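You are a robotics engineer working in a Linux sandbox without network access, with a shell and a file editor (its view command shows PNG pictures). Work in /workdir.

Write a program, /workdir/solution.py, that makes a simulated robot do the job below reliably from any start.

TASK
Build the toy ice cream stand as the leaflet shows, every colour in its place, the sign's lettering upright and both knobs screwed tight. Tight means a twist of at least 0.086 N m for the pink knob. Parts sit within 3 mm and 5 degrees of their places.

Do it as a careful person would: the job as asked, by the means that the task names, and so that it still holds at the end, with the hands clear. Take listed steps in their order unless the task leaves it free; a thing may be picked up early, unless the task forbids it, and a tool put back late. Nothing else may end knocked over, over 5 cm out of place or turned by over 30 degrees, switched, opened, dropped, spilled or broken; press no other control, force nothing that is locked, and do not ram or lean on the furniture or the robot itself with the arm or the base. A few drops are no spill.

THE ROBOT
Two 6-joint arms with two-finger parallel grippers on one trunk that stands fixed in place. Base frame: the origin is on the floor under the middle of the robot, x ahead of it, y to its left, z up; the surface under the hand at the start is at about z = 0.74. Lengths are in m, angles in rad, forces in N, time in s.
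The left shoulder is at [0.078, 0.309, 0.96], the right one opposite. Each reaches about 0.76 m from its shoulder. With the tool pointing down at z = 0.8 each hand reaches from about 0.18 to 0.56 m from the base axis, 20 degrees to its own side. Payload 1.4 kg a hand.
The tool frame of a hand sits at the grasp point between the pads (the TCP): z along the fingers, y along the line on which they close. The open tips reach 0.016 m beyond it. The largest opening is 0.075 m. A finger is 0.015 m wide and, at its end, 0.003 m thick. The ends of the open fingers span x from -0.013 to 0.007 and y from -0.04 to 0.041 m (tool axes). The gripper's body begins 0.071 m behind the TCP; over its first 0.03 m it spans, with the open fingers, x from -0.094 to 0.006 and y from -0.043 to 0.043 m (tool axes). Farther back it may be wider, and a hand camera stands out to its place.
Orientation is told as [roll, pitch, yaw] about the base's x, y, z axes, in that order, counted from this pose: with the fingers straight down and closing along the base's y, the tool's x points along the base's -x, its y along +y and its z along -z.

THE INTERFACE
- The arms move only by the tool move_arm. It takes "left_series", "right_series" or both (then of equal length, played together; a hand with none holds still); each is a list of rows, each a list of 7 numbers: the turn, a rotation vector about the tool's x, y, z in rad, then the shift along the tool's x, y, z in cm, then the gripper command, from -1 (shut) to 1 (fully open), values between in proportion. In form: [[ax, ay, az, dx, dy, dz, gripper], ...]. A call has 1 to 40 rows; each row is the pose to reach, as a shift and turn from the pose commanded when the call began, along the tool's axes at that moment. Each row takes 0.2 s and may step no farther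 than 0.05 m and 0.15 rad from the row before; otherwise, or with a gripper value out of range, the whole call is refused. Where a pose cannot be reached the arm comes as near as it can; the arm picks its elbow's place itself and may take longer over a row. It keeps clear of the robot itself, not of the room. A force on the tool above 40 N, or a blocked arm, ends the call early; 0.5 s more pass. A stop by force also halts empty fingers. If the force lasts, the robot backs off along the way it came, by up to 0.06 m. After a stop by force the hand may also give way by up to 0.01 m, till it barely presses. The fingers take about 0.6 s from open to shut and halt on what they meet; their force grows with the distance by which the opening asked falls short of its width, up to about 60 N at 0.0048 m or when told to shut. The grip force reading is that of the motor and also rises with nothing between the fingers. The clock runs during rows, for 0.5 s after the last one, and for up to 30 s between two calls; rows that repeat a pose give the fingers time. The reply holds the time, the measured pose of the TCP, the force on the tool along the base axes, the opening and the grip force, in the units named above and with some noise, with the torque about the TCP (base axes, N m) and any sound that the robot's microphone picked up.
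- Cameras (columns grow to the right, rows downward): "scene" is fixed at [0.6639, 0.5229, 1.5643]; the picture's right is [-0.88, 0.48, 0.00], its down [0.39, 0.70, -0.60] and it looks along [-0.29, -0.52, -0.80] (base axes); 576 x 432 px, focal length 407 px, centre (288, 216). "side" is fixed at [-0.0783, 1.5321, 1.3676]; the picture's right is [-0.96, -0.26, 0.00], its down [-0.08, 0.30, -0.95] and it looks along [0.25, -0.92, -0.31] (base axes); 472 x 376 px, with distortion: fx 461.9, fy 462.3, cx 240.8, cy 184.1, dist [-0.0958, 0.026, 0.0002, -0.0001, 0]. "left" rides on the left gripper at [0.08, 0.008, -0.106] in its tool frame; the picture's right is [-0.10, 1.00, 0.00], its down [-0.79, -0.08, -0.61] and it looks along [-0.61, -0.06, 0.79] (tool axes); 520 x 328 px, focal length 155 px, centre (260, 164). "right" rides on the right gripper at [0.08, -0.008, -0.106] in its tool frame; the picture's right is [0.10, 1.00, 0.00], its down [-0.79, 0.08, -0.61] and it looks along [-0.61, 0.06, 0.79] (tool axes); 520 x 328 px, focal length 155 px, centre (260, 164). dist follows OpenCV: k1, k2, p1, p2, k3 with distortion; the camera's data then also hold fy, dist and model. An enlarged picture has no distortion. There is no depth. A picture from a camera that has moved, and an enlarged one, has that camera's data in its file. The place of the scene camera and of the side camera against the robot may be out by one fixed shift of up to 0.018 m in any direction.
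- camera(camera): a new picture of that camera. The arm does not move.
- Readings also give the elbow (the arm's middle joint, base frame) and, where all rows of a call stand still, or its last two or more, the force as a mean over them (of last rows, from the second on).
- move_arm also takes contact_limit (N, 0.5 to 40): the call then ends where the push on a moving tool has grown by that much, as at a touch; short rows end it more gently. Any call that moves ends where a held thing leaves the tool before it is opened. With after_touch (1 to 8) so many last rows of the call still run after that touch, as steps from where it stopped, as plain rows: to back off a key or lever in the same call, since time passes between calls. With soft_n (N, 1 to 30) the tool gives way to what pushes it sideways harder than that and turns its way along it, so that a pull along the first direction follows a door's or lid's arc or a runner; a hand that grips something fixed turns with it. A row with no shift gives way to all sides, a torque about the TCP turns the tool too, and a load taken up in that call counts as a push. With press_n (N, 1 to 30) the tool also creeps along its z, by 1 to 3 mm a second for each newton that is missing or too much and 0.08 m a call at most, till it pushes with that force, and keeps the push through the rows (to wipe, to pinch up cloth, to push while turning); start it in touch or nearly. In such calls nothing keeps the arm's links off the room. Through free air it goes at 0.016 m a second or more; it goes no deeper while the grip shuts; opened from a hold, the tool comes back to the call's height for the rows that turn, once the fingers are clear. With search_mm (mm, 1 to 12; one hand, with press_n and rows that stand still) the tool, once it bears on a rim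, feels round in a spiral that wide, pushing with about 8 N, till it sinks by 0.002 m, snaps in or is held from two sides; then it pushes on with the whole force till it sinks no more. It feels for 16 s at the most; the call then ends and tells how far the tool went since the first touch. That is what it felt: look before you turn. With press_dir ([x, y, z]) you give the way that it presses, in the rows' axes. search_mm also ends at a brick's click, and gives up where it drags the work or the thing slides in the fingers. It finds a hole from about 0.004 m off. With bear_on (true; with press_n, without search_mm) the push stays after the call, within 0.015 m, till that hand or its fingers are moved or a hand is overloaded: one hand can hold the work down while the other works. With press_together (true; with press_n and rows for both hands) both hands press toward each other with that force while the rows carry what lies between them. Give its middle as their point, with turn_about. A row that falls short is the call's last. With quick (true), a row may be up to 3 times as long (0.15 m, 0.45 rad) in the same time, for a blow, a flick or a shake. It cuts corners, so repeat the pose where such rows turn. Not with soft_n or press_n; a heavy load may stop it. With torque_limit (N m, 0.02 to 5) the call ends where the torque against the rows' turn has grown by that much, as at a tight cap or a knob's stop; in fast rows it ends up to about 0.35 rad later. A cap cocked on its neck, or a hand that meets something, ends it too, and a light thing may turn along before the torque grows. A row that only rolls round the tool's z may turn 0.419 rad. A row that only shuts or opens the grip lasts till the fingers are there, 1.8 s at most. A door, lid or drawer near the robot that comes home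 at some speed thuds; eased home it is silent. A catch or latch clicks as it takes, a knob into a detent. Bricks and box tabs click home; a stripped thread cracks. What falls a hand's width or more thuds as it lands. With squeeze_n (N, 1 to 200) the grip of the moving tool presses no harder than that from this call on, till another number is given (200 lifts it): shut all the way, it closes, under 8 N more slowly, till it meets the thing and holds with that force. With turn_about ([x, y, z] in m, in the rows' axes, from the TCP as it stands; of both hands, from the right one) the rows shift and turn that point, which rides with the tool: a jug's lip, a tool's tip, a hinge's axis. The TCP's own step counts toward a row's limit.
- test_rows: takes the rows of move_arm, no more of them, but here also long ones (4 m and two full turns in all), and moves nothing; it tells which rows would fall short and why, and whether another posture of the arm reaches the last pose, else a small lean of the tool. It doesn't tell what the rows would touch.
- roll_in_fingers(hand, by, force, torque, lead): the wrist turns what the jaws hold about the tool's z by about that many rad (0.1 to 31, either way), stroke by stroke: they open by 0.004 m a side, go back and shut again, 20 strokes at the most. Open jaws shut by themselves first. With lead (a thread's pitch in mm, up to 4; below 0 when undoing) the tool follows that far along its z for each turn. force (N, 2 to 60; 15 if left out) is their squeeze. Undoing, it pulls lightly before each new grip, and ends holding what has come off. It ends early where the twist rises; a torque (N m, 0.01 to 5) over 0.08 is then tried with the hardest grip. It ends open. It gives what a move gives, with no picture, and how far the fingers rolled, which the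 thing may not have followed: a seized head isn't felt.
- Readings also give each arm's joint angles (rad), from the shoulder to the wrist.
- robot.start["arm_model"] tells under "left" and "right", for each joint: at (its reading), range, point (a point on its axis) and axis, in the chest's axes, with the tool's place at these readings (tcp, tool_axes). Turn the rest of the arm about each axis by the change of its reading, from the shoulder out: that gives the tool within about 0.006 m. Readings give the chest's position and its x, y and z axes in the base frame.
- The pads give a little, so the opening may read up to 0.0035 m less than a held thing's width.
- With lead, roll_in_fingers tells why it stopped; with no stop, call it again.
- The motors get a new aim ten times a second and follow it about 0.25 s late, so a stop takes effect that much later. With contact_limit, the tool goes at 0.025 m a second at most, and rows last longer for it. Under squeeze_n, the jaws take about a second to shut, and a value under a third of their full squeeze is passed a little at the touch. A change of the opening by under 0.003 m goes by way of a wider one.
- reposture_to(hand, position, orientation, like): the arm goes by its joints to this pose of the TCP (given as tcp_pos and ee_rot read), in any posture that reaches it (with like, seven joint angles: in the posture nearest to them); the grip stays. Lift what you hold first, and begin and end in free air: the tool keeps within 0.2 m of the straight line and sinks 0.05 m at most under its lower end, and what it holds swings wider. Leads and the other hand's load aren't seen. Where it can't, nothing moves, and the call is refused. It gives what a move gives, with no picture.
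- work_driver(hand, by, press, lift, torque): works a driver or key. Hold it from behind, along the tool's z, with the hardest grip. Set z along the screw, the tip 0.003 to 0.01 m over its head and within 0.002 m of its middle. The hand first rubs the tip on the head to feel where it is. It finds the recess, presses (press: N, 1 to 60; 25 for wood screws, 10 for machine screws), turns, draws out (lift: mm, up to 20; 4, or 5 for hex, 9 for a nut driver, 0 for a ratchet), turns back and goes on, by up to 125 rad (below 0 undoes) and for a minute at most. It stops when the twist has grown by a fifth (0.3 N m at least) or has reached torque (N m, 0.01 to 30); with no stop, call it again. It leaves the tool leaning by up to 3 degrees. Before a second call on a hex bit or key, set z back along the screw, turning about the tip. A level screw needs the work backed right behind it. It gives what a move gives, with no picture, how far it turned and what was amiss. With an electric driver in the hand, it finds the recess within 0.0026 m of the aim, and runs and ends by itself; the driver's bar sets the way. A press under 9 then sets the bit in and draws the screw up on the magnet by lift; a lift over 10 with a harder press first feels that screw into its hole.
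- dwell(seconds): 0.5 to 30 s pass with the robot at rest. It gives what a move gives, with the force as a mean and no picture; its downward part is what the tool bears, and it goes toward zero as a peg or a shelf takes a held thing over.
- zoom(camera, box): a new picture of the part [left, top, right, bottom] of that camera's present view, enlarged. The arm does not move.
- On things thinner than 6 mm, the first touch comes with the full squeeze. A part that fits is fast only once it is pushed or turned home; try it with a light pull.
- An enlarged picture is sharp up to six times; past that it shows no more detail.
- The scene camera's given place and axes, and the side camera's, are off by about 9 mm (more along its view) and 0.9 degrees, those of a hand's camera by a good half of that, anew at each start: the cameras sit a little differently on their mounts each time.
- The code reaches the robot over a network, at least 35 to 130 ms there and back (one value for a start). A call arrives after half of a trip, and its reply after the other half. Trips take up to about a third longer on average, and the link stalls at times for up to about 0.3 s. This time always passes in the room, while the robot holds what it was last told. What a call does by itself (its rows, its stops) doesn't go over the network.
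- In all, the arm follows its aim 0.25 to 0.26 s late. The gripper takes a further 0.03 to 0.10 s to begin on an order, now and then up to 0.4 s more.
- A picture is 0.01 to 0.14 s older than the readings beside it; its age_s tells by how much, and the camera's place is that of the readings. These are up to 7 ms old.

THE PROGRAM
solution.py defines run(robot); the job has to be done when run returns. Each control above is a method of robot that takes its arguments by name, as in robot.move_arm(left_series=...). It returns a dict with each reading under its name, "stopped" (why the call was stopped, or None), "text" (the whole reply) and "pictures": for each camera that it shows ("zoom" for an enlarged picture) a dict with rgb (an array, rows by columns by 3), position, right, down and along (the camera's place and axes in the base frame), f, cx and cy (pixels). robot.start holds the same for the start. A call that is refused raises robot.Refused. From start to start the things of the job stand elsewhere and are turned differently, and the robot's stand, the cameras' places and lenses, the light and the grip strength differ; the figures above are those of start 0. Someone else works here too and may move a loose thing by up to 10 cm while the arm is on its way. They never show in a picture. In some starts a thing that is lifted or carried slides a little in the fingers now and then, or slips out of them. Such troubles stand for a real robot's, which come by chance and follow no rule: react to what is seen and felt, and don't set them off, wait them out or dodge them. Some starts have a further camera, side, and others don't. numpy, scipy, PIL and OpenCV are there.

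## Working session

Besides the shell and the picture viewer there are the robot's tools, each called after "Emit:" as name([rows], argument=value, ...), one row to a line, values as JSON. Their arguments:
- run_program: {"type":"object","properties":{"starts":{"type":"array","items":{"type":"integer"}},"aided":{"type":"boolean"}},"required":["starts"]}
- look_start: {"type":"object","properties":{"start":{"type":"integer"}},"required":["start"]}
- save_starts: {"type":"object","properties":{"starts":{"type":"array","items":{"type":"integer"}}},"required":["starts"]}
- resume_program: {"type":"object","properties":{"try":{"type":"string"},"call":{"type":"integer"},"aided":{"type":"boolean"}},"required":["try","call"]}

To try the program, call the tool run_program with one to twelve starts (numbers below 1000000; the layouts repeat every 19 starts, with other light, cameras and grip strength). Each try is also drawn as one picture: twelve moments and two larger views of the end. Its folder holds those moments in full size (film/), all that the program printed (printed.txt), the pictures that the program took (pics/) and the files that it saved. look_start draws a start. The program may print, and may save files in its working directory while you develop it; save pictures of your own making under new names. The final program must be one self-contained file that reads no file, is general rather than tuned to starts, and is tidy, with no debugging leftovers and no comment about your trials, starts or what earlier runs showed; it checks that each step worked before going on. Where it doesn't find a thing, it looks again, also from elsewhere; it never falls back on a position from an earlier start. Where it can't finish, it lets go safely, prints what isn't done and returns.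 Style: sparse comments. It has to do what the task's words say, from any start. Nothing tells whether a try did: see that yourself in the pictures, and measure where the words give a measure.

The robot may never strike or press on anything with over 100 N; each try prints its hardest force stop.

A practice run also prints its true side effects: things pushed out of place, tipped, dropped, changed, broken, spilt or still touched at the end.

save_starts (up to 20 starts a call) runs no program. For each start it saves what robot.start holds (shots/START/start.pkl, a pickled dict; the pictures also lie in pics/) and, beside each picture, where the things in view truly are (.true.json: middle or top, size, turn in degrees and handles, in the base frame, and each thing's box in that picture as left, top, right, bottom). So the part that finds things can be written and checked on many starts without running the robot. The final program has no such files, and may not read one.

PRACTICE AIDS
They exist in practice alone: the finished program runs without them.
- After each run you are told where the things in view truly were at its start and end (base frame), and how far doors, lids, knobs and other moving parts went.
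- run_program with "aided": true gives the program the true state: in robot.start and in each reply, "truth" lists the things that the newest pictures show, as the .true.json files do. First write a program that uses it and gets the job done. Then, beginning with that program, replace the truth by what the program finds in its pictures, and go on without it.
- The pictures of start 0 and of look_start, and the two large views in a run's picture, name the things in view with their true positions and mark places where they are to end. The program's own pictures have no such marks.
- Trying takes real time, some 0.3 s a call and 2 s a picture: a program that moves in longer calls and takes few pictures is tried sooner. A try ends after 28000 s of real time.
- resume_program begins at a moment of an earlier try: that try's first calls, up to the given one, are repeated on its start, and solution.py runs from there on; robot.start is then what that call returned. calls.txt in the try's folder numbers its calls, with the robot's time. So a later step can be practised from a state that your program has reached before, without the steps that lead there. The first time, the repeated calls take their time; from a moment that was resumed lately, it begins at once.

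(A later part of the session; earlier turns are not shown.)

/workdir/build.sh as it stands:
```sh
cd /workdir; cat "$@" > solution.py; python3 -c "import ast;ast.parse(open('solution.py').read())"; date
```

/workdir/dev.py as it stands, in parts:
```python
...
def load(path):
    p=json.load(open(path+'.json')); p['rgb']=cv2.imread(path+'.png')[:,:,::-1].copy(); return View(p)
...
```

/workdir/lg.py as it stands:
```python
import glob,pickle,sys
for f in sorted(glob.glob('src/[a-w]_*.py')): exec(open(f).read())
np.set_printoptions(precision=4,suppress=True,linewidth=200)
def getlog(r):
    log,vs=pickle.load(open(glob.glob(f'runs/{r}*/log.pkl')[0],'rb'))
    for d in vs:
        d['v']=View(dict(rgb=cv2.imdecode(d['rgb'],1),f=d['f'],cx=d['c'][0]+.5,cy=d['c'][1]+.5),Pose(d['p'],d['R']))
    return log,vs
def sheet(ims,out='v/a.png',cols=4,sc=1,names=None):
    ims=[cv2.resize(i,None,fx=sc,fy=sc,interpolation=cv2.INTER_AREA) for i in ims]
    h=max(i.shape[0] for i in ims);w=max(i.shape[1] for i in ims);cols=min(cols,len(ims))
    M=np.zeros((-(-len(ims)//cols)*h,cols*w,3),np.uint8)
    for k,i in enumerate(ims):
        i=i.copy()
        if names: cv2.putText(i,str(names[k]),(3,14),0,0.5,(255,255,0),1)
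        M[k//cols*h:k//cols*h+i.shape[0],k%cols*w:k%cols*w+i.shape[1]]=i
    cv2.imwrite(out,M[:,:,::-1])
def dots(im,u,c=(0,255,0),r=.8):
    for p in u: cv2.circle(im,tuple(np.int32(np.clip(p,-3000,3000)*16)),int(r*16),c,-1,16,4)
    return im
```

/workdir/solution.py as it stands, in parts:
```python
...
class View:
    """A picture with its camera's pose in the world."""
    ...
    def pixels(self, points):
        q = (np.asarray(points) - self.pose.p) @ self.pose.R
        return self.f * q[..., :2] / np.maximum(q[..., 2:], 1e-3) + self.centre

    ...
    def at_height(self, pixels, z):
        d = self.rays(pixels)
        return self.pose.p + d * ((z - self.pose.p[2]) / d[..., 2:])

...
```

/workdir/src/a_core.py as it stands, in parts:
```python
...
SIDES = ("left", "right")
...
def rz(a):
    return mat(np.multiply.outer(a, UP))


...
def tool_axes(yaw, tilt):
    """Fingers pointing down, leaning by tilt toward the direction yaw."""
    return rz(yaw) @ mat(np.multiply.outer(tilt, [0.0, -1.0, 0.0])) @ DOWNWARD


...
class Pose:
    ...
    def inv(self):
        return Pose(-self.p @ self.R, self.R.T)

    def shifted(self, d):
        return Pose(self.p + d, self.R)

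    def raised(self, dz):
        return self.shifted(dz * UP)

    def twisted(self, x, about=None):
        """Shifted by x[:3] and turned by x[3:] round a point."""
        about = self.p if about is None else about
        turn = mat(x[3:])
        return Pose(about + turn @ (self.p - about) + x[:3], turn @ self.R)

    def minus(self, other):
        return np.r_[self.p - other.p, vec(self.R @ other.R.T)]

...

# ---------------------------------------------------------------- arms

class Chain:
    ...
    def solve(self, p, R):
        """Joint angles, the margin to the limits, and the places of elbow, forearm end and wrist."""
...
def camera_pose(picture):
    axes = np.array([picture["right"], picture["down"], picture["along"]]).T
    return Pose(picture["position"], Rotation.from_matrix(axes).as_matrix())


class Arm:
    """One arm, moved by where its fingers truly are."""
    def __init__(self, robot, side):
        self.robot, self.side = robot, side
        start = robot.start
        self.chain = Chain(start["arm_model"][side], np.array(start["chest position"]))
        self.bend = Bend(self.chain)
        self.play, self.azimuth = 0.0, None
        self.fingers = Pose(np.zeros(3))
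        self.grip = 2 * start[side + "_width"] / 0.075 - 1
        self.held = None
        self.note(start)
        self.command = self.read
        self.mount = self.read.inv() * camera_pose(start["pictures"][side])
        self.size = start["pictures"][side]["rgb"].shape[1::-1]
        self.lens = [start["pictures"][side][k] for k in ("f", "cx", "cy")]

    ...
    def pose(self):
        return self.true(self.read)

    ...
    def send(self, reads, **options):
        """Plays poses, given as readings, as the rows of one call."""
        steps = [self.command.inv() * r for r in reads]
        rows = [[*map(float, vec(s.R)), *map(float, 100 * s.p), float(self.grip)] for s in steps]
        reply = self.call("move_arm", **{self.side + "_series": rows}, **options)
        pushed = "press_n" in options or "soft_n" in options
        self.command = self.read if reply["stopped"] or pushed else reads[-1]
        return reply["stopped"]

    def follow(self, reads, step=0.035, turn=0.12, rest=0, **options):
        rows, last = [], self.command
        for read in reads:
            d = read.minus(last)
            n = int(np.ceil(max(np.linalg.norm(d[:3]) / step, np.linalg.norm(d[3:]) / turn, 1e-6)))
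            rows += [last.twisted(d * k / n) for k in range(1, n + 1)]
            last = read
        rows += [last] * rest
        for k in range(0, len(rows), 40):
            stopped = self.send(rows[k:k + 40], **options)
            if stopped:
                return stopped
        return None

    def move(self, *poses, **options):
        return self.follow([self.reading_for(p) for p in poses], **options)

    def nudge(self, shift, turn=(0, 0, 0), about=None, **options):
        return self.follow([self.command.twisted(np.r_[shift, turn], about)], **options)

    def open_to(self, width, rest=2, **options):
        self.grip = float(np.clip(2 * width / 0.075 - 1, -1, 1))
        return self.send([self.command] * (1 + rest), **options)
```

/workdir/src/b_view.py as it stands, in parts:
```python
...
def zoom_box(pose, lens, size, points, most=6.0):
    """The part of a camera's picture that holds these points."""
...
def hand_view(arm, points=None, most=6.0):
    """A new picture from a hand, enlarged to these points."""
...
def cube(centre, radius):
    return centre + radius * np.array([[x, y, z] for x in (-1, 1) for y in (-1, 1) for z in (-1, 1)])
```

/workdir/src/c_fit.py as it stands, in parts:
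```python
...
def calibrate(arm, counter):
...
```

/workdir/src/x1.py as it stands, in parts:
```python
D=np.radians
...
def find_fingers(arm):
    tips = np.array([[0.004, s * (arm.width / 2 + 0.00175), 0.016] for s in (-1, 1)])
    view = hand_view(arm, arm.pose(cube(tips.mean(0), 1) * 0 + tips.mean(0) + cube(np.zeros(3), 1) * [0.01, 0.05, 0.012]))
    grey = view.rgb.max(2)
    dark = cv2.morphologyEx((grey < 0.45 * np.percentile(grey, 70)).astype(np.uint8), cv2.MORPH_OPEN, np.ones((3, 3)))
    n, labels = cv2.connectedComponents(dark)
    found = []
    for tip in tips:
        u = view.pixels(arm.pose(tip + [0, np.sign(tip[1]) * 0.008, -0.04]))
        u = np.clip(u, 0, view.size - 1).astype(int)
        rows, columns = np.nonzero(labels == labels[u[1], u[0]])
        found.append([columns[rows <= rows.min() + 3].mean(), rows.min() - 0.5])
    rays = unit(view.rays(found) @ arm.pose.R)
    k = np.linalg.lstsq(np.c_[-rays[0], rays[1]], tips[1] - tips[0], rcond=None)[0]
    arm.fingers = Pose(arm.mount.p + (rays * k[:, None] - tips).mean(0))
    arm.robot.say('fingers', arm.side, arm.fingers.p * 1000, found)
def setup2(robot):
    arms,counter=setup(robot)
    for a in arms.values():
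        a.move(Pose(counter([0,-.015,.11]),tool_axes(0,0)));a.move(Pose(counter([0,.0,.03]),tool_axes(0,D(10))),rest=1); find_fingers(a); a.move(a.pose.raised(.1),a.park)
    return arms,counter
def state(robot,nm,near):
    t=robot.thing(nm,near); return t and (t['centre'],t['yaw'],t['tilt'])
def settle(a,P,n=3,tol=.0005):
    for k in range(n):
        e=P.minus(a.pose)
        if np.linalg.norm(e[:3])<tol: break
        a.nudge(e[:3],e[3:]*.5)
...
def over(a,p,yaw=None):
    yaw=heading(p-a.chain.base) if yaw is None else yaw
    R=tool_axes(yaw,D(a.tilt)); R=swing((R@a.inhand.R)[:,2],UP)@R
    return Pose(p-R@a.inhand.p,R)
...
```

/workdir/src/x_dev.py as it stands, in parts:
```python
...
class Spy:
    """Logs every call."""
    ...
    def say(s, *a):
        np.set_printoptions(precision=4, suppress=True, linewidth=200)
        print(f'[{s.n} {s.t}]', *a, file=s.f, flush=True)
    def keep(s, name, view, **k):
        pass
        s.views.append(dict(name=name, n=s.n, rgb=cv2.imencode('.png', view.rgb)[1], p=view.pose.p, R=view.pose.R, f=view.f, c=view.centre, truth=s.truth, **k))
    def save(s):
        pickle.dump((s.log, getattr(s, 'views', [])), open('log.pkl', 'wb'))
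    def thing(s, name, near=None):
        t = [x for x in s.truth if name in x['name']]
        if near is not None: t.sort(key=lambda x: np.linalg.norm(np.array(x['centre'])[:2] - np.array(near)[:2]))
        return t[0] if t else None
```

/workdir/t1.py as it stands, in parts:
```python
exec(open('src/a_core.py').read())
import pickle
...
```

View /workdir/v/a.png

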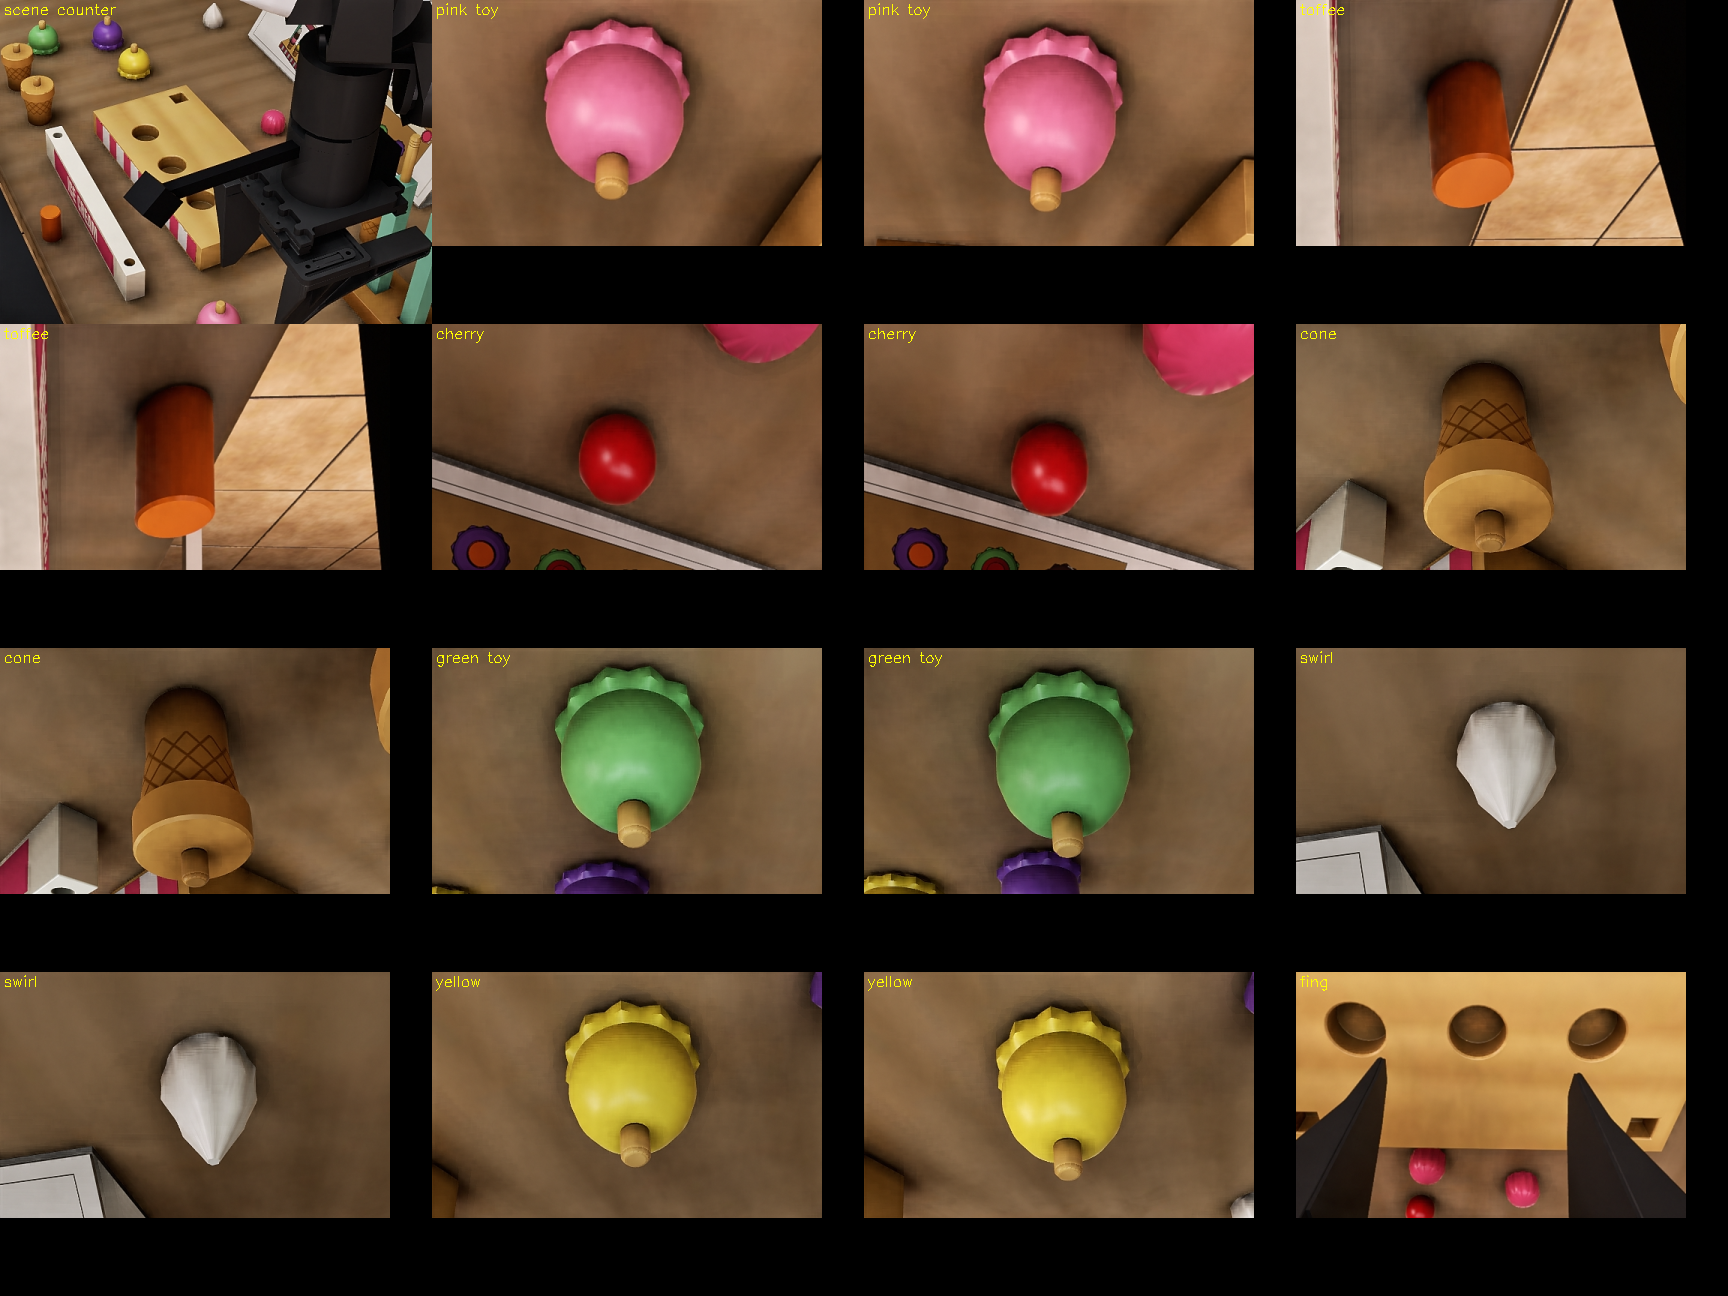

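```bash
cd /workdir; python3 - <<'E'
import re
s=open('src/a_core.py').read()
s=s.replace('''        pushed = "press_n" in options or "soft_n" in options
        self.command = self.read if reply["stopped"] or pushed else reads[-1]
        return reply["stopped"]
''','''        if "press_n" in options or "soft_n" in options:
            self.command = self.read
        elif reply["stopped"]:
            way = between([self.command, *reads], 0.0003, 0.003)
            self.command = min(way, key=lambda r: np.linalg.norm(r.minus(self.read) * [1, 1, 1, 0.1, 0.1, 0.1]))
        else:
            self.command = reads[-1]
        return reply["stopped"]
''')
s=s.replace('''        rows, last = [], self.command
        for read in reads:
            d = read.minus(last)
            n = int(np.ceil(max(np.linalg.norm(d[:3]) / step, np.linalg.norm(d[3:]) / turn, 1e-6)))
            rows += [last.twisted(d * k / n) for k in range(1, n + 1)]
            last = read
        rows += [last] * rest
''','''        rows = between([self.command, *reads], step, turn)[1:] + [reads[-1]] * rest
''')
s=s.replace('''# ---------------------------------------------------------------- arms
''','''def between(poses, step, turn):
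    """The poses with more put in, so that no step is longer than this."""
    way = [poses[0]]
    for a, b in zip(poses, poses[1:]):
        d = b.minus(a)
        n = int(np.ceil(max(np.linalg.norm(d[:3]) / step, np.linalg.norm(d[3:]) / turn, 1e-6)))
        way += [a.twisted(d * k / n) for k in range(1, n + 1)]
    return way


# ---------------------------------------------------------------- arms
''')
open('src/a_core.py','w').write(s)
s=open('src/x1.py').read()
s=s.replace('''        u = view.pixels(arm.pose(tip + [0, np.sign(tip[1]) * 0.008, -0.04]))
        u = np.clip(u, 0, view.size - 1).astype(int)
        rows, columns = np.nonzero(labels == labels[u[1], u[0]])
''','''        half = labels[-1, :view.size[0]//2] if tip[1]<0 else labels[-1, view.size[0]//2:]
        rows, columns = np.nonzero(labels == np.bincount(half[half>0]).argmax())
''')
open('src/x1.py','w').write(s)
exec(open('lg.py').read())
st=pickle.load(open('shots/3/start.pkl','rb'))
p=st['pictures']['scene']; v=View(p,camera_pose(p))
hsv=cv2.cvtColor(v.rgb,cv2.COLOR_RGB2HSV_FULL).astype(float); h=(hsv[...,0]*360/256+180)%360-180
m=((h>-25)&(h<-4)&(hsv[...,1]>.6*255)).astype(np.uint8)
n,l,s,c=cv2.connectedComponentsWithStats(m)
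for i in range(1,n):
    if s[i,4]>30: print(s[i],v.at_height(c[i],.755))
cv2.imwrite('v/a.png',cv2.resize(v.rgb[:,:,::-1],None,fx=2,fy=2,interpolation=cv2.INTER_CUBIC))
E
cat runs/007_start3/dbg.txt | head -30 | cut -c1-200; grep -il leaflet -r runs/*/solution.py; ls v | head -50
```

```text
[514 140   8   9  52] [ 0.8796 -0.0347  0.755 ]
[369 166  13  15 154] [ 0.5378 -0.0082  0.755 ]
[379 193  14  16 177] [ 0.5127 -0.0942  0.755 ]
[240 194   7  20  69] [0.2545 0.0033 0.755 ]
[292 207   4  11  33] [ 0.3341 -0.0577  0.755 ]
[301 219   5  12  43] [ 0.3365 -0.0961  0.755 ]
[311 232   5  12  46] [ 0.3389 -0.1356  0.755 ]
[266 242  10  24 105] [ 0.2535 -0.1442  0.755 ]
[322 246   5  12  43] [ 0.3419 -0.1747  0.755 ]
[330 304  25   7  48] [ 0.3171 -0.3022  0.755 ]
[4 7.6] cal left (190, np.float64(0.1678834247089941)) [ -2.2756  -8.5103  -4.942   -1.4331 -32.225    6.385 ]
[6 9.6] cal left (185, np.float64(0.17371601031409914)) [-0.6756  1.3325 -0.4775  2.994   0.2388  0.5518]
[8 11.3] cal left (182, np.float64(0.179100207563893)) [-0.8912 -0.8743  0.6622  0.9956  0.9328 -3.6402]
[10 13.0] cal left (184, np.float64(0.1718310625602969)) [ 1.6522  1.3774 -1.9295  1.5421 -0.8555  1.5651]
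[12 15.5] cal left (199, np.float64(0.19975159555066563)) [-0.5902 -0.0129 -0.1904  0.5229 -3.1815  1.2289]
[15 20.8] cal right (191, np.float64(0.16149481969740834)) [-6.0303 -4.036   1.4905 11.1657 22.7263 23.132 ]
[17 22.9] cal right (202, np.float64(0.16555951013050815)) [ 2.4702 -4.1885 -2.2658 -7.0874 -0.0253  1.5928]
[19 24.6] cal right (193, np.float64(0.13870224572174386)) [-0.9715  2.0307  0.2408  0.8636  1.0729  5.7442]
[21 26.3] cal right (198, np.float64(0.17777621775411778)) [ 0.552  -0.8402 -1.1335 -1.7448  0.8513  0.18  ]
[23 28.8] cal right (202, np.float64(0.1675753015391248)) [ 0.2429 -0.5092 -0.2414  1.0148 -3.7409 -1.8374]
[27 36.5] fingers left [ 9.9353 25.6712 14.751 ] [[np.float64(260.13961038961037), np.float64(-0.5)], [np.float64(473.1276595744681), np.float64(158.5)]]
[31 45.2] fingers right [-3.5186 -0.232   0.5388] [[np.float64(75.67647058823529), np.float64(161.5)], [np.float64(431.5128205128205), np.float64(189.5)]]
[39 59.8] picked cone 0.0429 22.6 [-0.0807 -0.2822 -1.1848  3.7134  2.469   2.8635]
[41 61.0]  lifted ([0.557, -0.231, 0.842], 120.0, 1) pred [ 0.5568 -0.2317  0.8091]
[49 68.6] cone off [3.5, 0] stop True rest mm [ 2.0377 -2.0357 20.1728] F [ 0.3  0.5 -0.4] ([0.39, -0.132, 0.809], 139.0, 1) []
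[50 70.2]    up None [ 1.   0.3 -2.1] ([0.39, -0.133, 0.83], 139.0, 1) 0.0429
[56 75.5] cone off [0, 2.5] stop True rest mm [ 1.2762  3.1926 20.291 ] F [-1.2 -0.6  0.7] ([0.389, -0.127, 0.81], 140.0, 2) []
[57 77.2]    up None [ 0.2 -0.3 -1.2] ([0.387, -0.128, 0.831], 140.0, 2) 0.0429
[61 81.6] cone off [-2.5, 0] stop True rest mm [3.267  3.0616 3.3795] F [-0.5  0.2  0.4] ([0.391, -0.129, 0.793], 139.0, 5) []
[62 83.2]    up None [ 1.4  0.7 -1.5] ([0.387, -0.131, 0.814], 139.0, 6) 0.0429
[68 89.2] cone off [0, -1.5] stop True rest mm [4.0045 1.8547 3.3315] F [ 0.   0.6 -0.3] ([0.391, -0.129, 0.793], 139.0, 6) []
[69 90.8]    up None [-0.1 -0.3 -3.4] ([0.388, -0.132, 0.814], 139.0, 6) 0.0429
[75 96.9] cone off [0, 0] stop True rest mm [4.4525 1.8009 3.2704] F [ 0.5 -1.   0.7] ([0.391, -0.129, 0.793], 139.0, 6) []
[76 98.5]    up None [-0.6 -1.4 -1.4] ([0.388, -0.131, 0.813], 139.0, 7) 0.0429
[83 104.8] cone off [0, 0] stop True rest mm [3.8372 1.9436 3.4278] F [ 1.6  0.5 -0.7] ([0.391, -0.129, 0.793], 139.0, 6) []
[85 107.1]   left ([0.388, -0.131, 0.791], 139.0, 0) seat [ 0.3885 -0.1308  0.756 ] ([0.412, -0.059, 0.758], -86.0, 0)
[86 108.3] 0.758
[92 116.8] picked pink toy 0.0424 21.6 [  5.6698  -0.2148   0.8175  -1.6814 -10.6215  -1.426 ]
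[94 118.6]  lifted ([0.322, -0.288, 0.933], -108.0, 2) pred [ 0.3235 -0.2877  0.9112]
[102 126.5] pink toy off [3.5, 0] stop False rest mm [14.4693  7.3919  3.4704] F [2.6 1.8 5.1] ([0.404, -0.122, 0.842], -80.0, 29) []
a.png
b.png
c.png
m0.png
m1.png
m2.png
```

View /workdir/v/a.png

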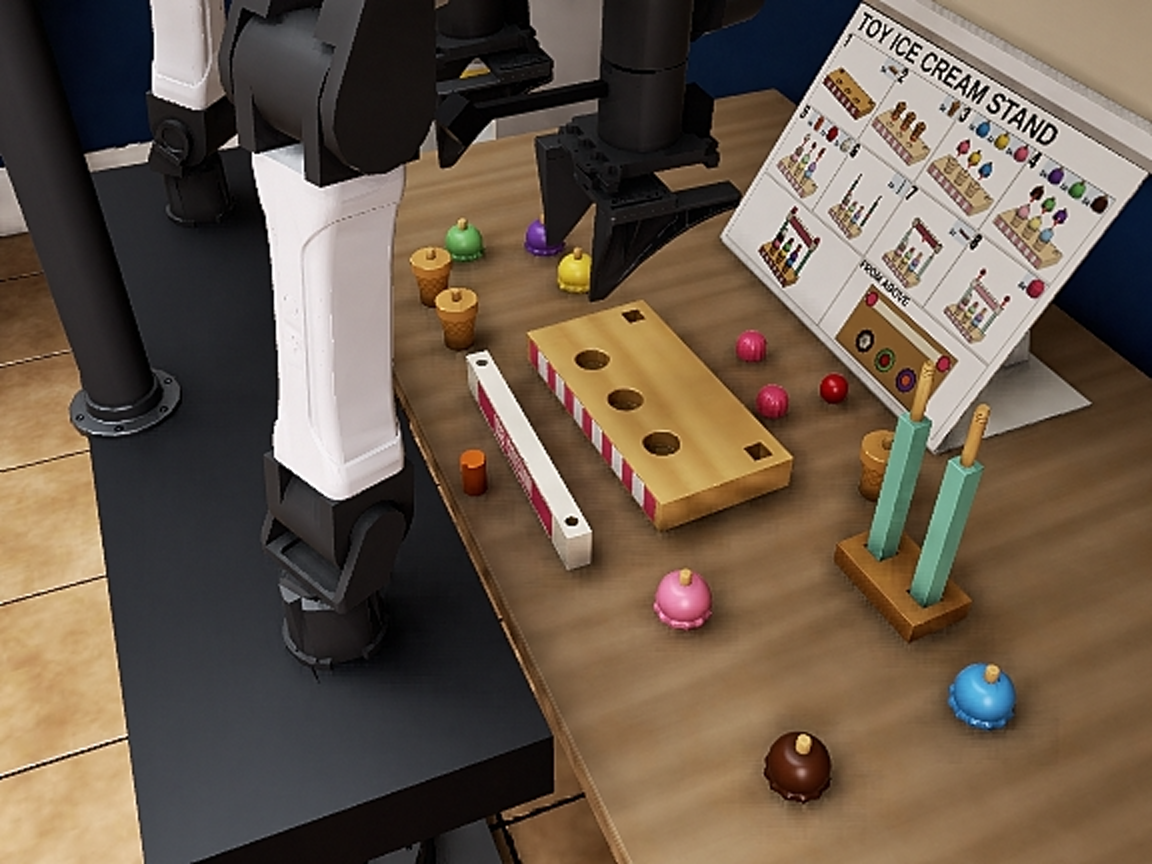

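```bash
cd /workdir; cat >> src/x1.py <<'E'
def stash(arms,name,**k):
    st={s:{a:(b if not isinstance(b,Pose) else ('P',b.p,b.R)) for a,b in arm.__dict__.items() if a not in('robot','chain','bend')}|dict(_m=arm.bend.mean,_c=arm.bend.cov) for s,arm in arms.items()}
    pickle.dump((st,k),open(name+'.pkl','wb'))
def unstash(robot,path,n):
    st,k=pickle.load(open(path,'rb')); s0=pickle.load(open(f'/workdir/shots/{n}/start.pkl','rb')); now=robot.start; robot.start=s0
    arms={s:Arm(robot,s) for s in SIDES}
    for s,a in arms.items():
        d=st[s]; a.bend.mean,a.bend.cov=d.pop('_m'),d.pop('_c')
        a.__dict__.update({x:(Pose(y[1],y[2]) if isinstance(y,tuple) and y[0]=='P' else y) for x,y in d.items()})
    return arms,k
def shot(robot,a,name,p,r):
    robot.keep(name,hand_view(a,cube(np.array(p),r)),tool=(a.pose.p,a.pose.R),width=a.width)
def fixed(robot,cam,name,p,r):
    pic=robot.start['pictures'][cam]
    box=zoom_box(camera_pose(pic),[pic[k] for k in('f','cx','cy')],pic['rgb'].shape[1::-1],cube(np.array(p),r))
    z=robot.zoom(camera=cam,box=box)['pictures']['zoom']; robot.keep(name,View(z,camera_pose(z)))
def noise(a): return [l for l in a.reply['text'].split('\n') if not l.startswith(('left_','right_','chest','time'))]
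E
cat > exp.py <<'E'
def run(robot):
    robot=Spy(robot)
    try: go(robot)
    finally: robot.save()
def go(robot):
    arms,counter=setup2(robot)
    L,R=arms['left'],arms['right']
    stash(arms,'s0'); robot.say('stash s0')
    K=np.array([[.538,-.008,.755],[.513,-.094,.755]])
    for p,yaw,t in (([.46,-.05,.83],20,15),([.47,-.1,.82],60,30),([.44,-.1,.81],0,30)):
        R.move(Pose([p[0],p[1],.9],tool_axes(D(yaw),D(t))),Pose(p,tool_axes(D(yaw),D(t))),rest=1); calibrate(R,counter)
        for k in K: shot(robot,R,'knob',k,.025)
    R.move(Pose([.42,-.17,.82],tool_axes(0,D(0))),rest=1); calibrate(R,counter); shot(robot,R,'sq',counter([.118,.0445,-.005]),.02); shot(robot,R,'rd',counter([.07,-.0285,-.005]),.025)
    R.move(Pose([.53,-.17,.83],tool_axes(0,D(10))),rest=1); calibrate(R,counter); shot(robot,R,'sq',counter([.118,.0445,-.005]),.02)
    R.move(Pose([.3,-.19,.82],tool_axes(0,0)),rest=1); calibrate(R,counter); shot(robot,R,'signhole',[.274,-.195,.77],.025)
    R.move(Pose([.27,-.12,.82],tool_axes(0,D(25))),rest=1); calibrate(R,counter); shot(robot,R,'sign',[.274,-.077,.77],.14)
    R.move(Pose([.4,-.3,.95],tool_axes(0,D(20))),Pose([.44,-.33,.88],tool_axes(0,D(25))),rest=1)
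    shot(robot,R,'dowel',[.508,-.308,.93],.035); shot(robot,R,'holder',[.51,-.336,.76],.06);shot(robot,R,'posts',[.51,-.336,.85],.11)
    fixed(robot,'side','dowel side',[.51,-.336,.9],.06);fixed(robot,'scene','posts scene',[.51,-.336,.85],.11); fixed(robot,'scene','leaflet',[.7,.05,.85],.15)
    for i,(near,zg,hole,off) in enumerate((([.508,-.308],.92,-.118,[[2.5,0],[0,1.5],[0,0]]),([.512,-.364],.89,.118,[[0,0]]))):
        c=np.array(robot.thing('post',near)['centre']); tilt=35-10*i
        P=Pose([c[0],c[1],zg],tool_axes(D(4),D(tilt))); R.grip=2*.035/.075-1
        R.move(P.shifted([-.05,0,.03])); R.move(P,step=.015); settle(R,P); shot(robot,R,'pre post',P.p,.05)
        R.open_to(0,squeeze_n=40); R.tilt=tilt
        R.inhand=R.pose.inv()*Pose([c[0],c[1],.745])
        robot.say('post',R.width,state(robot,'post',near))
        R.nudge([0,0,.05],contact_limit=20); shot(robot,R,'held post',R.pose.p-[0,0,.06],.1)
        robot.say(' lifted',state(robot,'post',R.pose.p),'pred',(R.pose*R.inhand)([0,0,.106]))
        seat=counter([hole,.0445,-.03])
        Q=over(R,seat,D(4))
        R.move(P.raised(.055).shifted([-.05,0,0]),Pose([.44,seat[1],Q.p[2]+.055],Q.R),Q.raised(.045))
        for k,o in enumerate(off):
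            R.move(Q.raised(.036)); robot.camera(camera='scene')
            t=robot.thing('post',seat); e=np.r_[seat[:2]-np.array(t['centre'][:2])+np.array(o)/1000,0]
            robot.say(' hover',t, 'e',e); Q=Q.shifted(e*(abs(e)>.0015)*(k==0)); G=Q.shifted(np.r_[o,0]/1000); settle(R,G.raised(.036))
            shot(robot,R,'hover post',seat+[0,0,.04],.03); fixed(robot,'scene','hover scene',seat+[0,0,.04],.03)
            s=R.nudge([0,0,-.046],contact_limit=8); robot.camera(camera='scene')
            robot.say(' off',o,bool(s),((R.pose*R.inhand).p-seat)*1000,R.force,state(robot,'post',seat),noise(R))
            if k<len(off)-1: R.move(G.raised(.036),contact_limit=15)
        R.open_to(.04); R.nudge([-.04,0,.04]); robot.camera(camera='scene'); robot.say(' left',robot.thing('post',seat))
        R.move(Pose([.36,seat[1],.97],Q.R),Pose([.36,-.33,.97],tool_axes(0,D(25))))
    stash(arms,'s1'); robot.say('stash s1')
    c=np.array(robot.thing('sign')['centre'])
    P=Pose([c[0],c[1],.765],tool_axes(D(90),D(25))); R.grip=2*.05/.075-1
    R.move(P.raised(.15),P.raised(.04)); R.move(P,step=.015); settle(R,P); shot(robot,R,'pre sign',P.p,.15)
    R.open_to(0,squeeze_n=50); R.inhand=R.pose.inv()*Pose([c[0],c[1],.74],rz(D(-90)))
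    R.nudge([0,0,.1]); shot(robot,R,'held sign',R.pose.p,.15); robot.say('sign',R.width,state(robot,'sign',c))
    goal=Pose(counter([0,.0445,0.126]),counter.R)*R.inhand.inv()
    robot.say('margin',[R.chain.solve(goal.raised(h).p,goal.R)[1] for h in (0,.06,.07)])
    R.move(P.raised(.23),goal.raised(.066),step=.025); settle(R,goal.raised(.064))
    robot.camera(camera='scene'); robot.say(' hover',robot.thing('sign'),(R.pose*R.inhand)([0,0,.02]),robot.thing('post',counter([.118,0,0])),robot.thing('post',counter([-.118,0,0])))
    shot(robot,R,'hover sign',R.pose.p,.15); fixed(robot,'scene','hover sign',R.pose.p,.14); fixed(robot,'side','hover sign',R.pose.p,.1)
    stash(arms,'s2'); robot.say('stash s2')
    s=R.nudge([0,0,-.07],contact_limit=8); robot.camera(camera='scene')
    robot.say(' down',s,R.pose.minus(goal)*1000,robot.thing('sign'),noise(R)); fixed(robot,'scene','down sign',R.pose.p,.14)
E
./build.sh src/a_core.py src/b_view.py src/c_fit.py src/x_dev.py src/x1.py exp.py
```

```text
bash: ./build.sh: Permission denied
```

Emit:
run_program(starts=[3], aided=true)

```text
start 3: the program ran to its end; ended at 242 s after 210 calls; force stops 0; side effects: none; picture: runs/008_start3/film.png
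truly, at the start (base frame, m): toy ice cream counter middle [0.412, -0.059, 0.758], turned -86.0 degrees; toy cone middle [0.278, 0.219, 0.773], turned -162.0 degrees; pink toy scoop middle [0.334, -0.287, 0.762], turned -108.0 degrees; brown toy scoop middle [0.34, -0.456, 0.762], turned 70.0 degrees; toy cream swirl middle [0.604, 0.268, 0.757], turned 2.0 degrees; toy cone middle [0.56, -0.23, 0.773], turned 120.0 degrees; yellow toy scoop middle [0.44, 0.191, 0.762], turned 15.0 degrees; green toy scoop middle [0.34, 0.3, 0.762], turned 9.0 degrees; toy cherry middle [0.596, -0.099, 0.754], turned -16.0 degrees; toy cone middle [0.279, 0.132, 0.773], turned -43.0 degrees; blue toy scoop middle [0.499, -0.457, 0.762], turned -24.0 degrees; purple toy scoop middle [0.433, 0.276, 0.762], turned 40.0 degrees; toy toffee stick middle [0.222, -0.087, 0.759], turned 156.0 degrees; green post middle [0.508, -0.308, 0.851], turned -86.0 degrees; green post middle [0.512, -0.364, 0.851], turned -86.0 degrees; ice cream sign middle [0.274, -0.077, 0.76], turned -90.0 degrees
truly, at the end (base frame, m): toy ice cream counter middle [0.412, -0.059, 0.758], turned -86.0 degrees; toy cone middle [0.278, 0.219, 0.773], turned -162.0 degrees; pink toy scoop middle [0.389, -0.13, 0.836], turned -83.0 degrees; brown toy scoop middle [0.39, -0.13, 0.87], turned 128.0 degrees; toy cream swirl middle [0.604, 0.268, 0.757], turned 2.0 degrees; toy cone middle [0.389, -0.13, 0.791], turned 140.0 degrees; yellow toy scoop middle [0.44, 0.191, 0.762], turned 15.0 degrees; green toy scoop middle [0.34, 0.3, 0.762], turned 9.0 degrees; toy cherry middle [0.602, -0.032, 0.754], turned -4.0 degrees; toy cone middle [0.279, 0.132, 0.773], turned -43.0 degrees; blue toy scoop middle [0.499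, -0.457, 0.762], turned -24.0 degrees; purple toy scoop middle [0.433, 0.276, 0.762], turned 40.0 degrees; toy toffee stick middle [0.222, -0.087, 0.759], turned 156.0 degrees; green post middle [0.508, -0.308, 0.851], turned -86.0 degrees; green post middle [0.512, -0.364, 0.851], turned -86.0 degrees; ice cream sign middle [0.274, -0.077, 0.76], turned -90.0 degrees
```

```bash
cd /workdir; tail -14 runs/008_start3/dbg.txt | cut -c1-220; python3 - <<'E'
exec(open('lg.py').read())
log,vs=getlog('008')
last=None
for i,(n,k,r,p) in enumerate(log):
    for t in r.get('truth') or []:
        if 'cherry' in t['name'] and t['centre']!=last: last=t['centre']; print(i,n,r.get('time_s'),t['centre'],t['tilt'],r.get('right_tcp_pos'),r.get('right_width'))
E
bash build.sh src/a_core.py src/b_view.py src/c_fit.py src/x_dev.py src/x1.py exp.py
```

```text
[167 194.4] brown toy off [0, 0] stop False rest mm [ 4.4622  1.7318 -1.2484] F [-0.4  0.5  4.8] ([0.393, -0.128, 0.871], 128.0, 3) []
[169 197.2]   left ([0.387, -0.131, 0.87], 128.0, 0) seat [ 0.3885 -0.1308  0.848 ] ([0.412, -0.059, 0.758], -86.0, 0)
[170 198.0] 0.848
[177 208.4] picked cherry 0.0 20.6 [ 1.1446 -1.027   0.2285 -1.3589 -8.1894  0.7355]
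[179 210.4]  lifted ([0.602, -0.032, 0.754], -4.0, 0) pred [ 0.5872 -0.1017  0.9496]
[186 217.2] cherry off [0, 2.5] stop False rest mm [ 4.8625  4.9768 -2.9732] F [0.4 0.1 0.9] ([0.602, -0.032, 0.754], -4.0, 0) []
[187 218.5]    up None [ 0.1  0.  -0.3] ([0.602, -0.032, 0.754], -4.0, 0) 0.0
[192 223.2] cherry off [-2.5, 0] stop False rest mm [ 5.3617  4.3434 -0.6599] F [2.  0.7 3.4] ([0.602, -0.032, 0.754], -4.0, 0) []
[193 224.5]    up None [ 0.4  0.  -2.3] ([0.602, -0.032, 0.754], -4.0, 0) 0.0
[199 229.9] cherry off [1.5, 0] stop False rest mm [ 7.644   3.9678 -2.3377] F [-1.5  0.1  1.6] ([0.602, -0.032, 0.754], -4.0, 0) []
[200 231.2]    up None [ 2.5  1.6 -0.7] ([0.602, -0.032, 0.754], -4.0, 0) 0.0
[206 235.9] cherry off [0, 0] stop False rest mm [ 6.0752  3.3518 -1.623 ] F [-0.8 -0.7  0.9] ([0.602, -0.032, 0.754], -4.0, 0) []
[208 238.2]   left ([0.602, -0.032, 0.754], -4.0, 0) seat [ 0.3885 -0.1308  0.882 ] ([0.412, -0.059, 0.758], -86.0, 0)
[209 239.0] {'name': 'toy cherry', 'centre': [0.602, -0.032, 0.754], 'size': [0.028, 0.028, 0.027], 'yaw': -4.0, 'tilt': 0, 'foot_top_z': [0.74, 0.767]}
0 move_arm 2.6 [0.596, -0.099, 0.754] 0 [0.2886, -0.1659, 1.0207] 0.0749
173 move_arm 203.5 [0.602, -0.032, 0.754] 0 [0.6014, -0.092, 0.7709] 0.0506
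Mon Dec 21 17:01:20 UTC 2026
```

Emit:
run_program(starts=[3], aided=true)

```text
start 3: the program ran to its end; ended at 141 s after 147 calls; force stops 0; side effects: ices sign is still touched; picture: runs/009_start3/film.png
truly, at the start (base frame, m): toy ice cream counter middle [0.412, -0.059, 0.758], turned -86.0 degrees; toy cone middle [0.278, 0.219, 0.773], turned -162.0 degrees; pink toy scoop middle [0.334, -0.287, 0.762], turned -108.0 degrees; brown toy scoop middle [0.34, -0.456, 0.762], turned 70.0 degrees; toy cream swirl middle [0.604, 0.268, 0.757], turned 2.0 degrees; toy cone middle [0.56, -0.23, 0.773], turned 120.0 degrees; yellow toy scoop middle [0.44, 0.191, 0.762], turned 15.0 degrees; green toy scoop middle [0.34, 0.3, 0.762], turned 9.0 degrees; toy cherry middle [0.596, -0.099, 0.754], turned -16.0 degrees; toy cone middle [0.279, 0.132, 0.773], turned -43.0 degrees; blue toy scoop middle [0.499, -0.457, 0.762], turned -24.0 degrees; purple toy scoop middle [0.433, 0.276, 0.762], turned 40.0 degrees; toy toffee stick middle [0.222, -0.087, 0.759], turned 156.0 degrees; green post middle [0.508, -0.308, 0.851], turned -86.0 degrees; green post middle [0.512, -0.364, 0.851], turned -86.0 degrees; ice cream sign middle [0.274, -0.077, 0.76], turned -90.0 degrees
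truly, at the end (base frame, m): toy ice cream counter middle [0.412, -0.059, 0.758], turned -86.0 degrees; toy cone middle [0.278, 0.219, 0.773], turned -162.0 degrees; pink toy scoop middle [0.334, -0.287, 0.762], turned -108.0 degrees; brown toy scoop middle [0.34, -0.456, 0.762], turned 70.0 degrees; toy cream swirl middle [0.604, 0.268, 0.757], turned 2.0 degrees; toy cone middle [0.56, -0.23, 0.773], turned 120.0 degrees; yellow toy scoop middle [0.44, 0.191, 0.762], turned 15.0 degrees; green toy scoop middle [0.34, 0.3, 0.762], turned 9.0 degrees; toy cherry middle [0.596, -0.099, 0.754], turned -16.0 degrees; toy cone middle [0.279, 0.132, 0.773], turned -43.0 degrees; blue toy scoop middle [0.499, -0.457, 0.762], turned -24.0 degrees; purple toy scoop middle [0.433, 0.276, 0.762], turned 40.0 degrees; toy toffee stick middle [0.222, -0.087, 0.759], turned 156.0 degrees; green post middle [0.454, 0.063, 0.864], turned -86.0 degrees; green post middle [0.549, -0.101, 0.769], turned -22.0 degrees; ice cream sign middle [0.453, -0.059, 0.98], turned -86.0 degrees
```

```bash
cd /workdir; tail -n +11 runs/009_start3/dbg.txt | grep -v ' cal ' | cut -c1-420; python3 - <<'E'
exec(open('lg.py').read())
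log,vs=getlog('009')
print([(i,d['name']) for i,d in enumerate(vs)])
sheet([d['v'].rgb for d in vs[:16]],'v/a.png',4,.85,[d['name'] for d in vs])
sheet([d['v'].rgb for d in vs[17:]],'v/b.png',5,.65,[d['name'] for d in vs[17:]])
E
```

```text
[27 36.3] fingers left [-27.8587 -13.4582   8.1475] [[np.float64(96.6046511627907), np.float64(191.5)], [np.float64(343.20238095238096), np.float64(302.5)]]
[31 45.1] fingers right [-3.534  -0.2381  0.5614] [[np.float64(75.67647058823529), np.float64(161.5)], [np.float64(431.44736842105266), np.float64(189.5)]]
[32 48.8] stash s0
[71 77.7] post 0.0167 ([0.508, -0.308, 0.851], -86.0, 0)
[73 80.2]  lifted ([0.506, -0.308, 0.893], -86.0, 0) pred [ 0.5044 -0.308   0.8936]
[76 84.4]  hover {'name': 'green post', 'centre': [0.448, 0.063, 0.884], 'size': [0.018, 0.018, 0.212], 'yaw': -86.0, 'tilt': 1, 'foot_top_z': [0.777, 0.99]} e [ 0.0027 -0.0012  0.    ]
[83 88.1]  off [2.5, 0] True [ 5.1141 -2.4511 30.9548] [-3.6 -3.  -3.2] ([0.456, 0.06, 0.883], -86.0, 1) ["right joints allow a turn about the tool's z of: [1.396, -2.793]", "stopped in row 1 (right hand): the force on the tool changed by as much as was asked; the commanded pose now lies on the row's line, as far along as the tool got"]
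[86 89.8]  hover {'name': 'green post', 'centre': [0.454, 0.06, 0.885], 'size': [0.018, 0.018, 0.212], 'yaw': -86.0, 'tilt': 1, 'foot_top_z': [0.779, 0.991]} e [-0.0058  0.0033  0.    ]
[93 93.5]  off [0, 1.5] True [ 1.1428  0.8355 30.8182] [-5.3 -5.6 -2.1] ([0.452, 0.062, 0.883], -86.0, 1) ["right joints allow a turn about the tool's z of: [1.396, -2.793]", "stopped in row 1 (right hand): the force on the tool changed by as much as was asked; the commanded pose now lies on the row's line, as far along as the tool got"]
[96 95.1]  hover {'name': 'green post', 'centre': [0.452, 0.062, 0.887], 'size': [0.018, 0.018, 0.212], 'yaw': -86.0, 'tilt': 1, 'foot_top_z': [0.781, 0.994]} e [-0.0038 -0.0002  0.    ]
[102 98.0]  off [0, 0] True [ 1.8807 -0.1647 30.4402] [-0.2 -0.6 -0.4] ([0.452, 0.063, 0.883], -86.0, 1) ["right joints allow a turn about the tool's z of: [1.396, -2.793]", "stopped in row 1 (right hand): the force on the tool changed by as much as was asked; the commanded pose now lies on the row's line, as far along as the tool got"]
[105 100.4]  left {'name': 'green post', 'centre': [0.449, 0.062, 0.864], 'size': [0.018, 0.018, 0.212], 'yaw': -86.0, 'tilt': 0, 'foot_top_z': [0.758, 0.97]}
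[113 110.7] post 0.0173 ([0.511, -0.365, 0.851], -86.0, 1)
[115 113.2]  lifted ([0.508, -0.364, 0.894], -86.0, 1) pred [ 0.5081 -0.3634  0.8947]
[118 116.5]  hover {'name': 'green post', 'centre': [0.464, -0.171, 0.893], 'size': [0.018, 0.018, 0.212], 'yaw': -86.0, 'tilt': 1, 'foot_top_z': [0.787, 0.999]} e [ 0.0006 -0.0026  0.    ]
[125 120.5]  off [0, 0] True [-1.1732 -5.057  28.9586] [ 1.  -0.3  0.9] ([0.463, -0.178, 0.882], -86.0, 1) ["right joints allow a turn about the tool's z of: [1.745, -2.269]", "stopped in row 1 (right hand): the force on the tool changed by as much as was asked; the commanded pose now lies on the row's line, as far along as the tool got"]
[128 122.9]  left {'name': 'green post', 'centre': [0.503, -0.122, 0.856], 'size': [0.018, 0.018, 0.212], 'yaw': -76.0, 'tilt': 41, 'foot_top_z': [0.768, 0.944]}
[129 124.9] stash s1
[136 134.2] sign 0.0213 ([0.27, -0.08, 0.854], -90.0, 1)
[136 134.2] margin [np.float64(0.3872790333485121), np.float64(0.11253434314989508), np.float64(0.05379747889922548)]
[141 140.0]  hover {'name': 'ice cream sign', 'centre': [0.456, -0.058, 0.984], 'size': [0.27, 0.022, 0.04], 'yaw': -86.0, 'tilt': 0, 'foot_top_z': [0.964, 1.005]} [ 0.4562 -0.0561  0.9844] {'name': 'green post', 'centre': [0.549, -0.101, 0.769], 'size': [0.018, 0.018, 0.212], 'yaw': -22.0, 'tilt': 103, 'foot_top_z': [0.733, 0.804]} {'name': 'green post', 'centre': [0.456, 0.064, 0.864], 'size': [0.018, 0.018, 0.212]
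[144 140.0] stash s2
[146 141.3]  down stopped in row 1 (right hand): the force on the tool changed by as much as was asked; the commanded pose now lies on the row's line, as far along as the tool got [ -2.8283  -1.3189  57.9585 -12.0155  26.468    1.8755] {'name': 'ice cream sign', 'centre': [0.453, -0.059, 0.98], 'size': [0.27, 0.022, 0.04], 'yaw': -86.0, 'tilt': 1, 'foot_top_z': [0.958, 1.002]} ["right joints allow a turn about the to
[(0, 'knob'), (1, 'knob'), (2, 'knob'), (3, 'knob'), (4, 'knob'), (5, 'knob'), (6, 'sq'), (7, 'rd'), (8, 'sq'), (9, 'signhole'), (10, 'sign'), (11, 'dowel'), (12, 'holder'), (13, 'posts'), (14, 'dowel side'), (15, 'posts scene'), (16, 'leaflet'), (17, 'pre post'), (18, 'held post'), (19, 'hover post'), (20, 'hover scene'), (21, 'hover post'), (22, 'hover scene'), (23, 'hover post'), (24, 'hover scene'), (25, 'pre post'), (26, 'held post'), (27, 'hover post'), (28, 'hover scene'), (29, 'pre sign'), (30, 'held sign'), (31, 'hover sign'), (32, 'hover sign'), (33, 'hover sign'), (34, 'down sign')]
```

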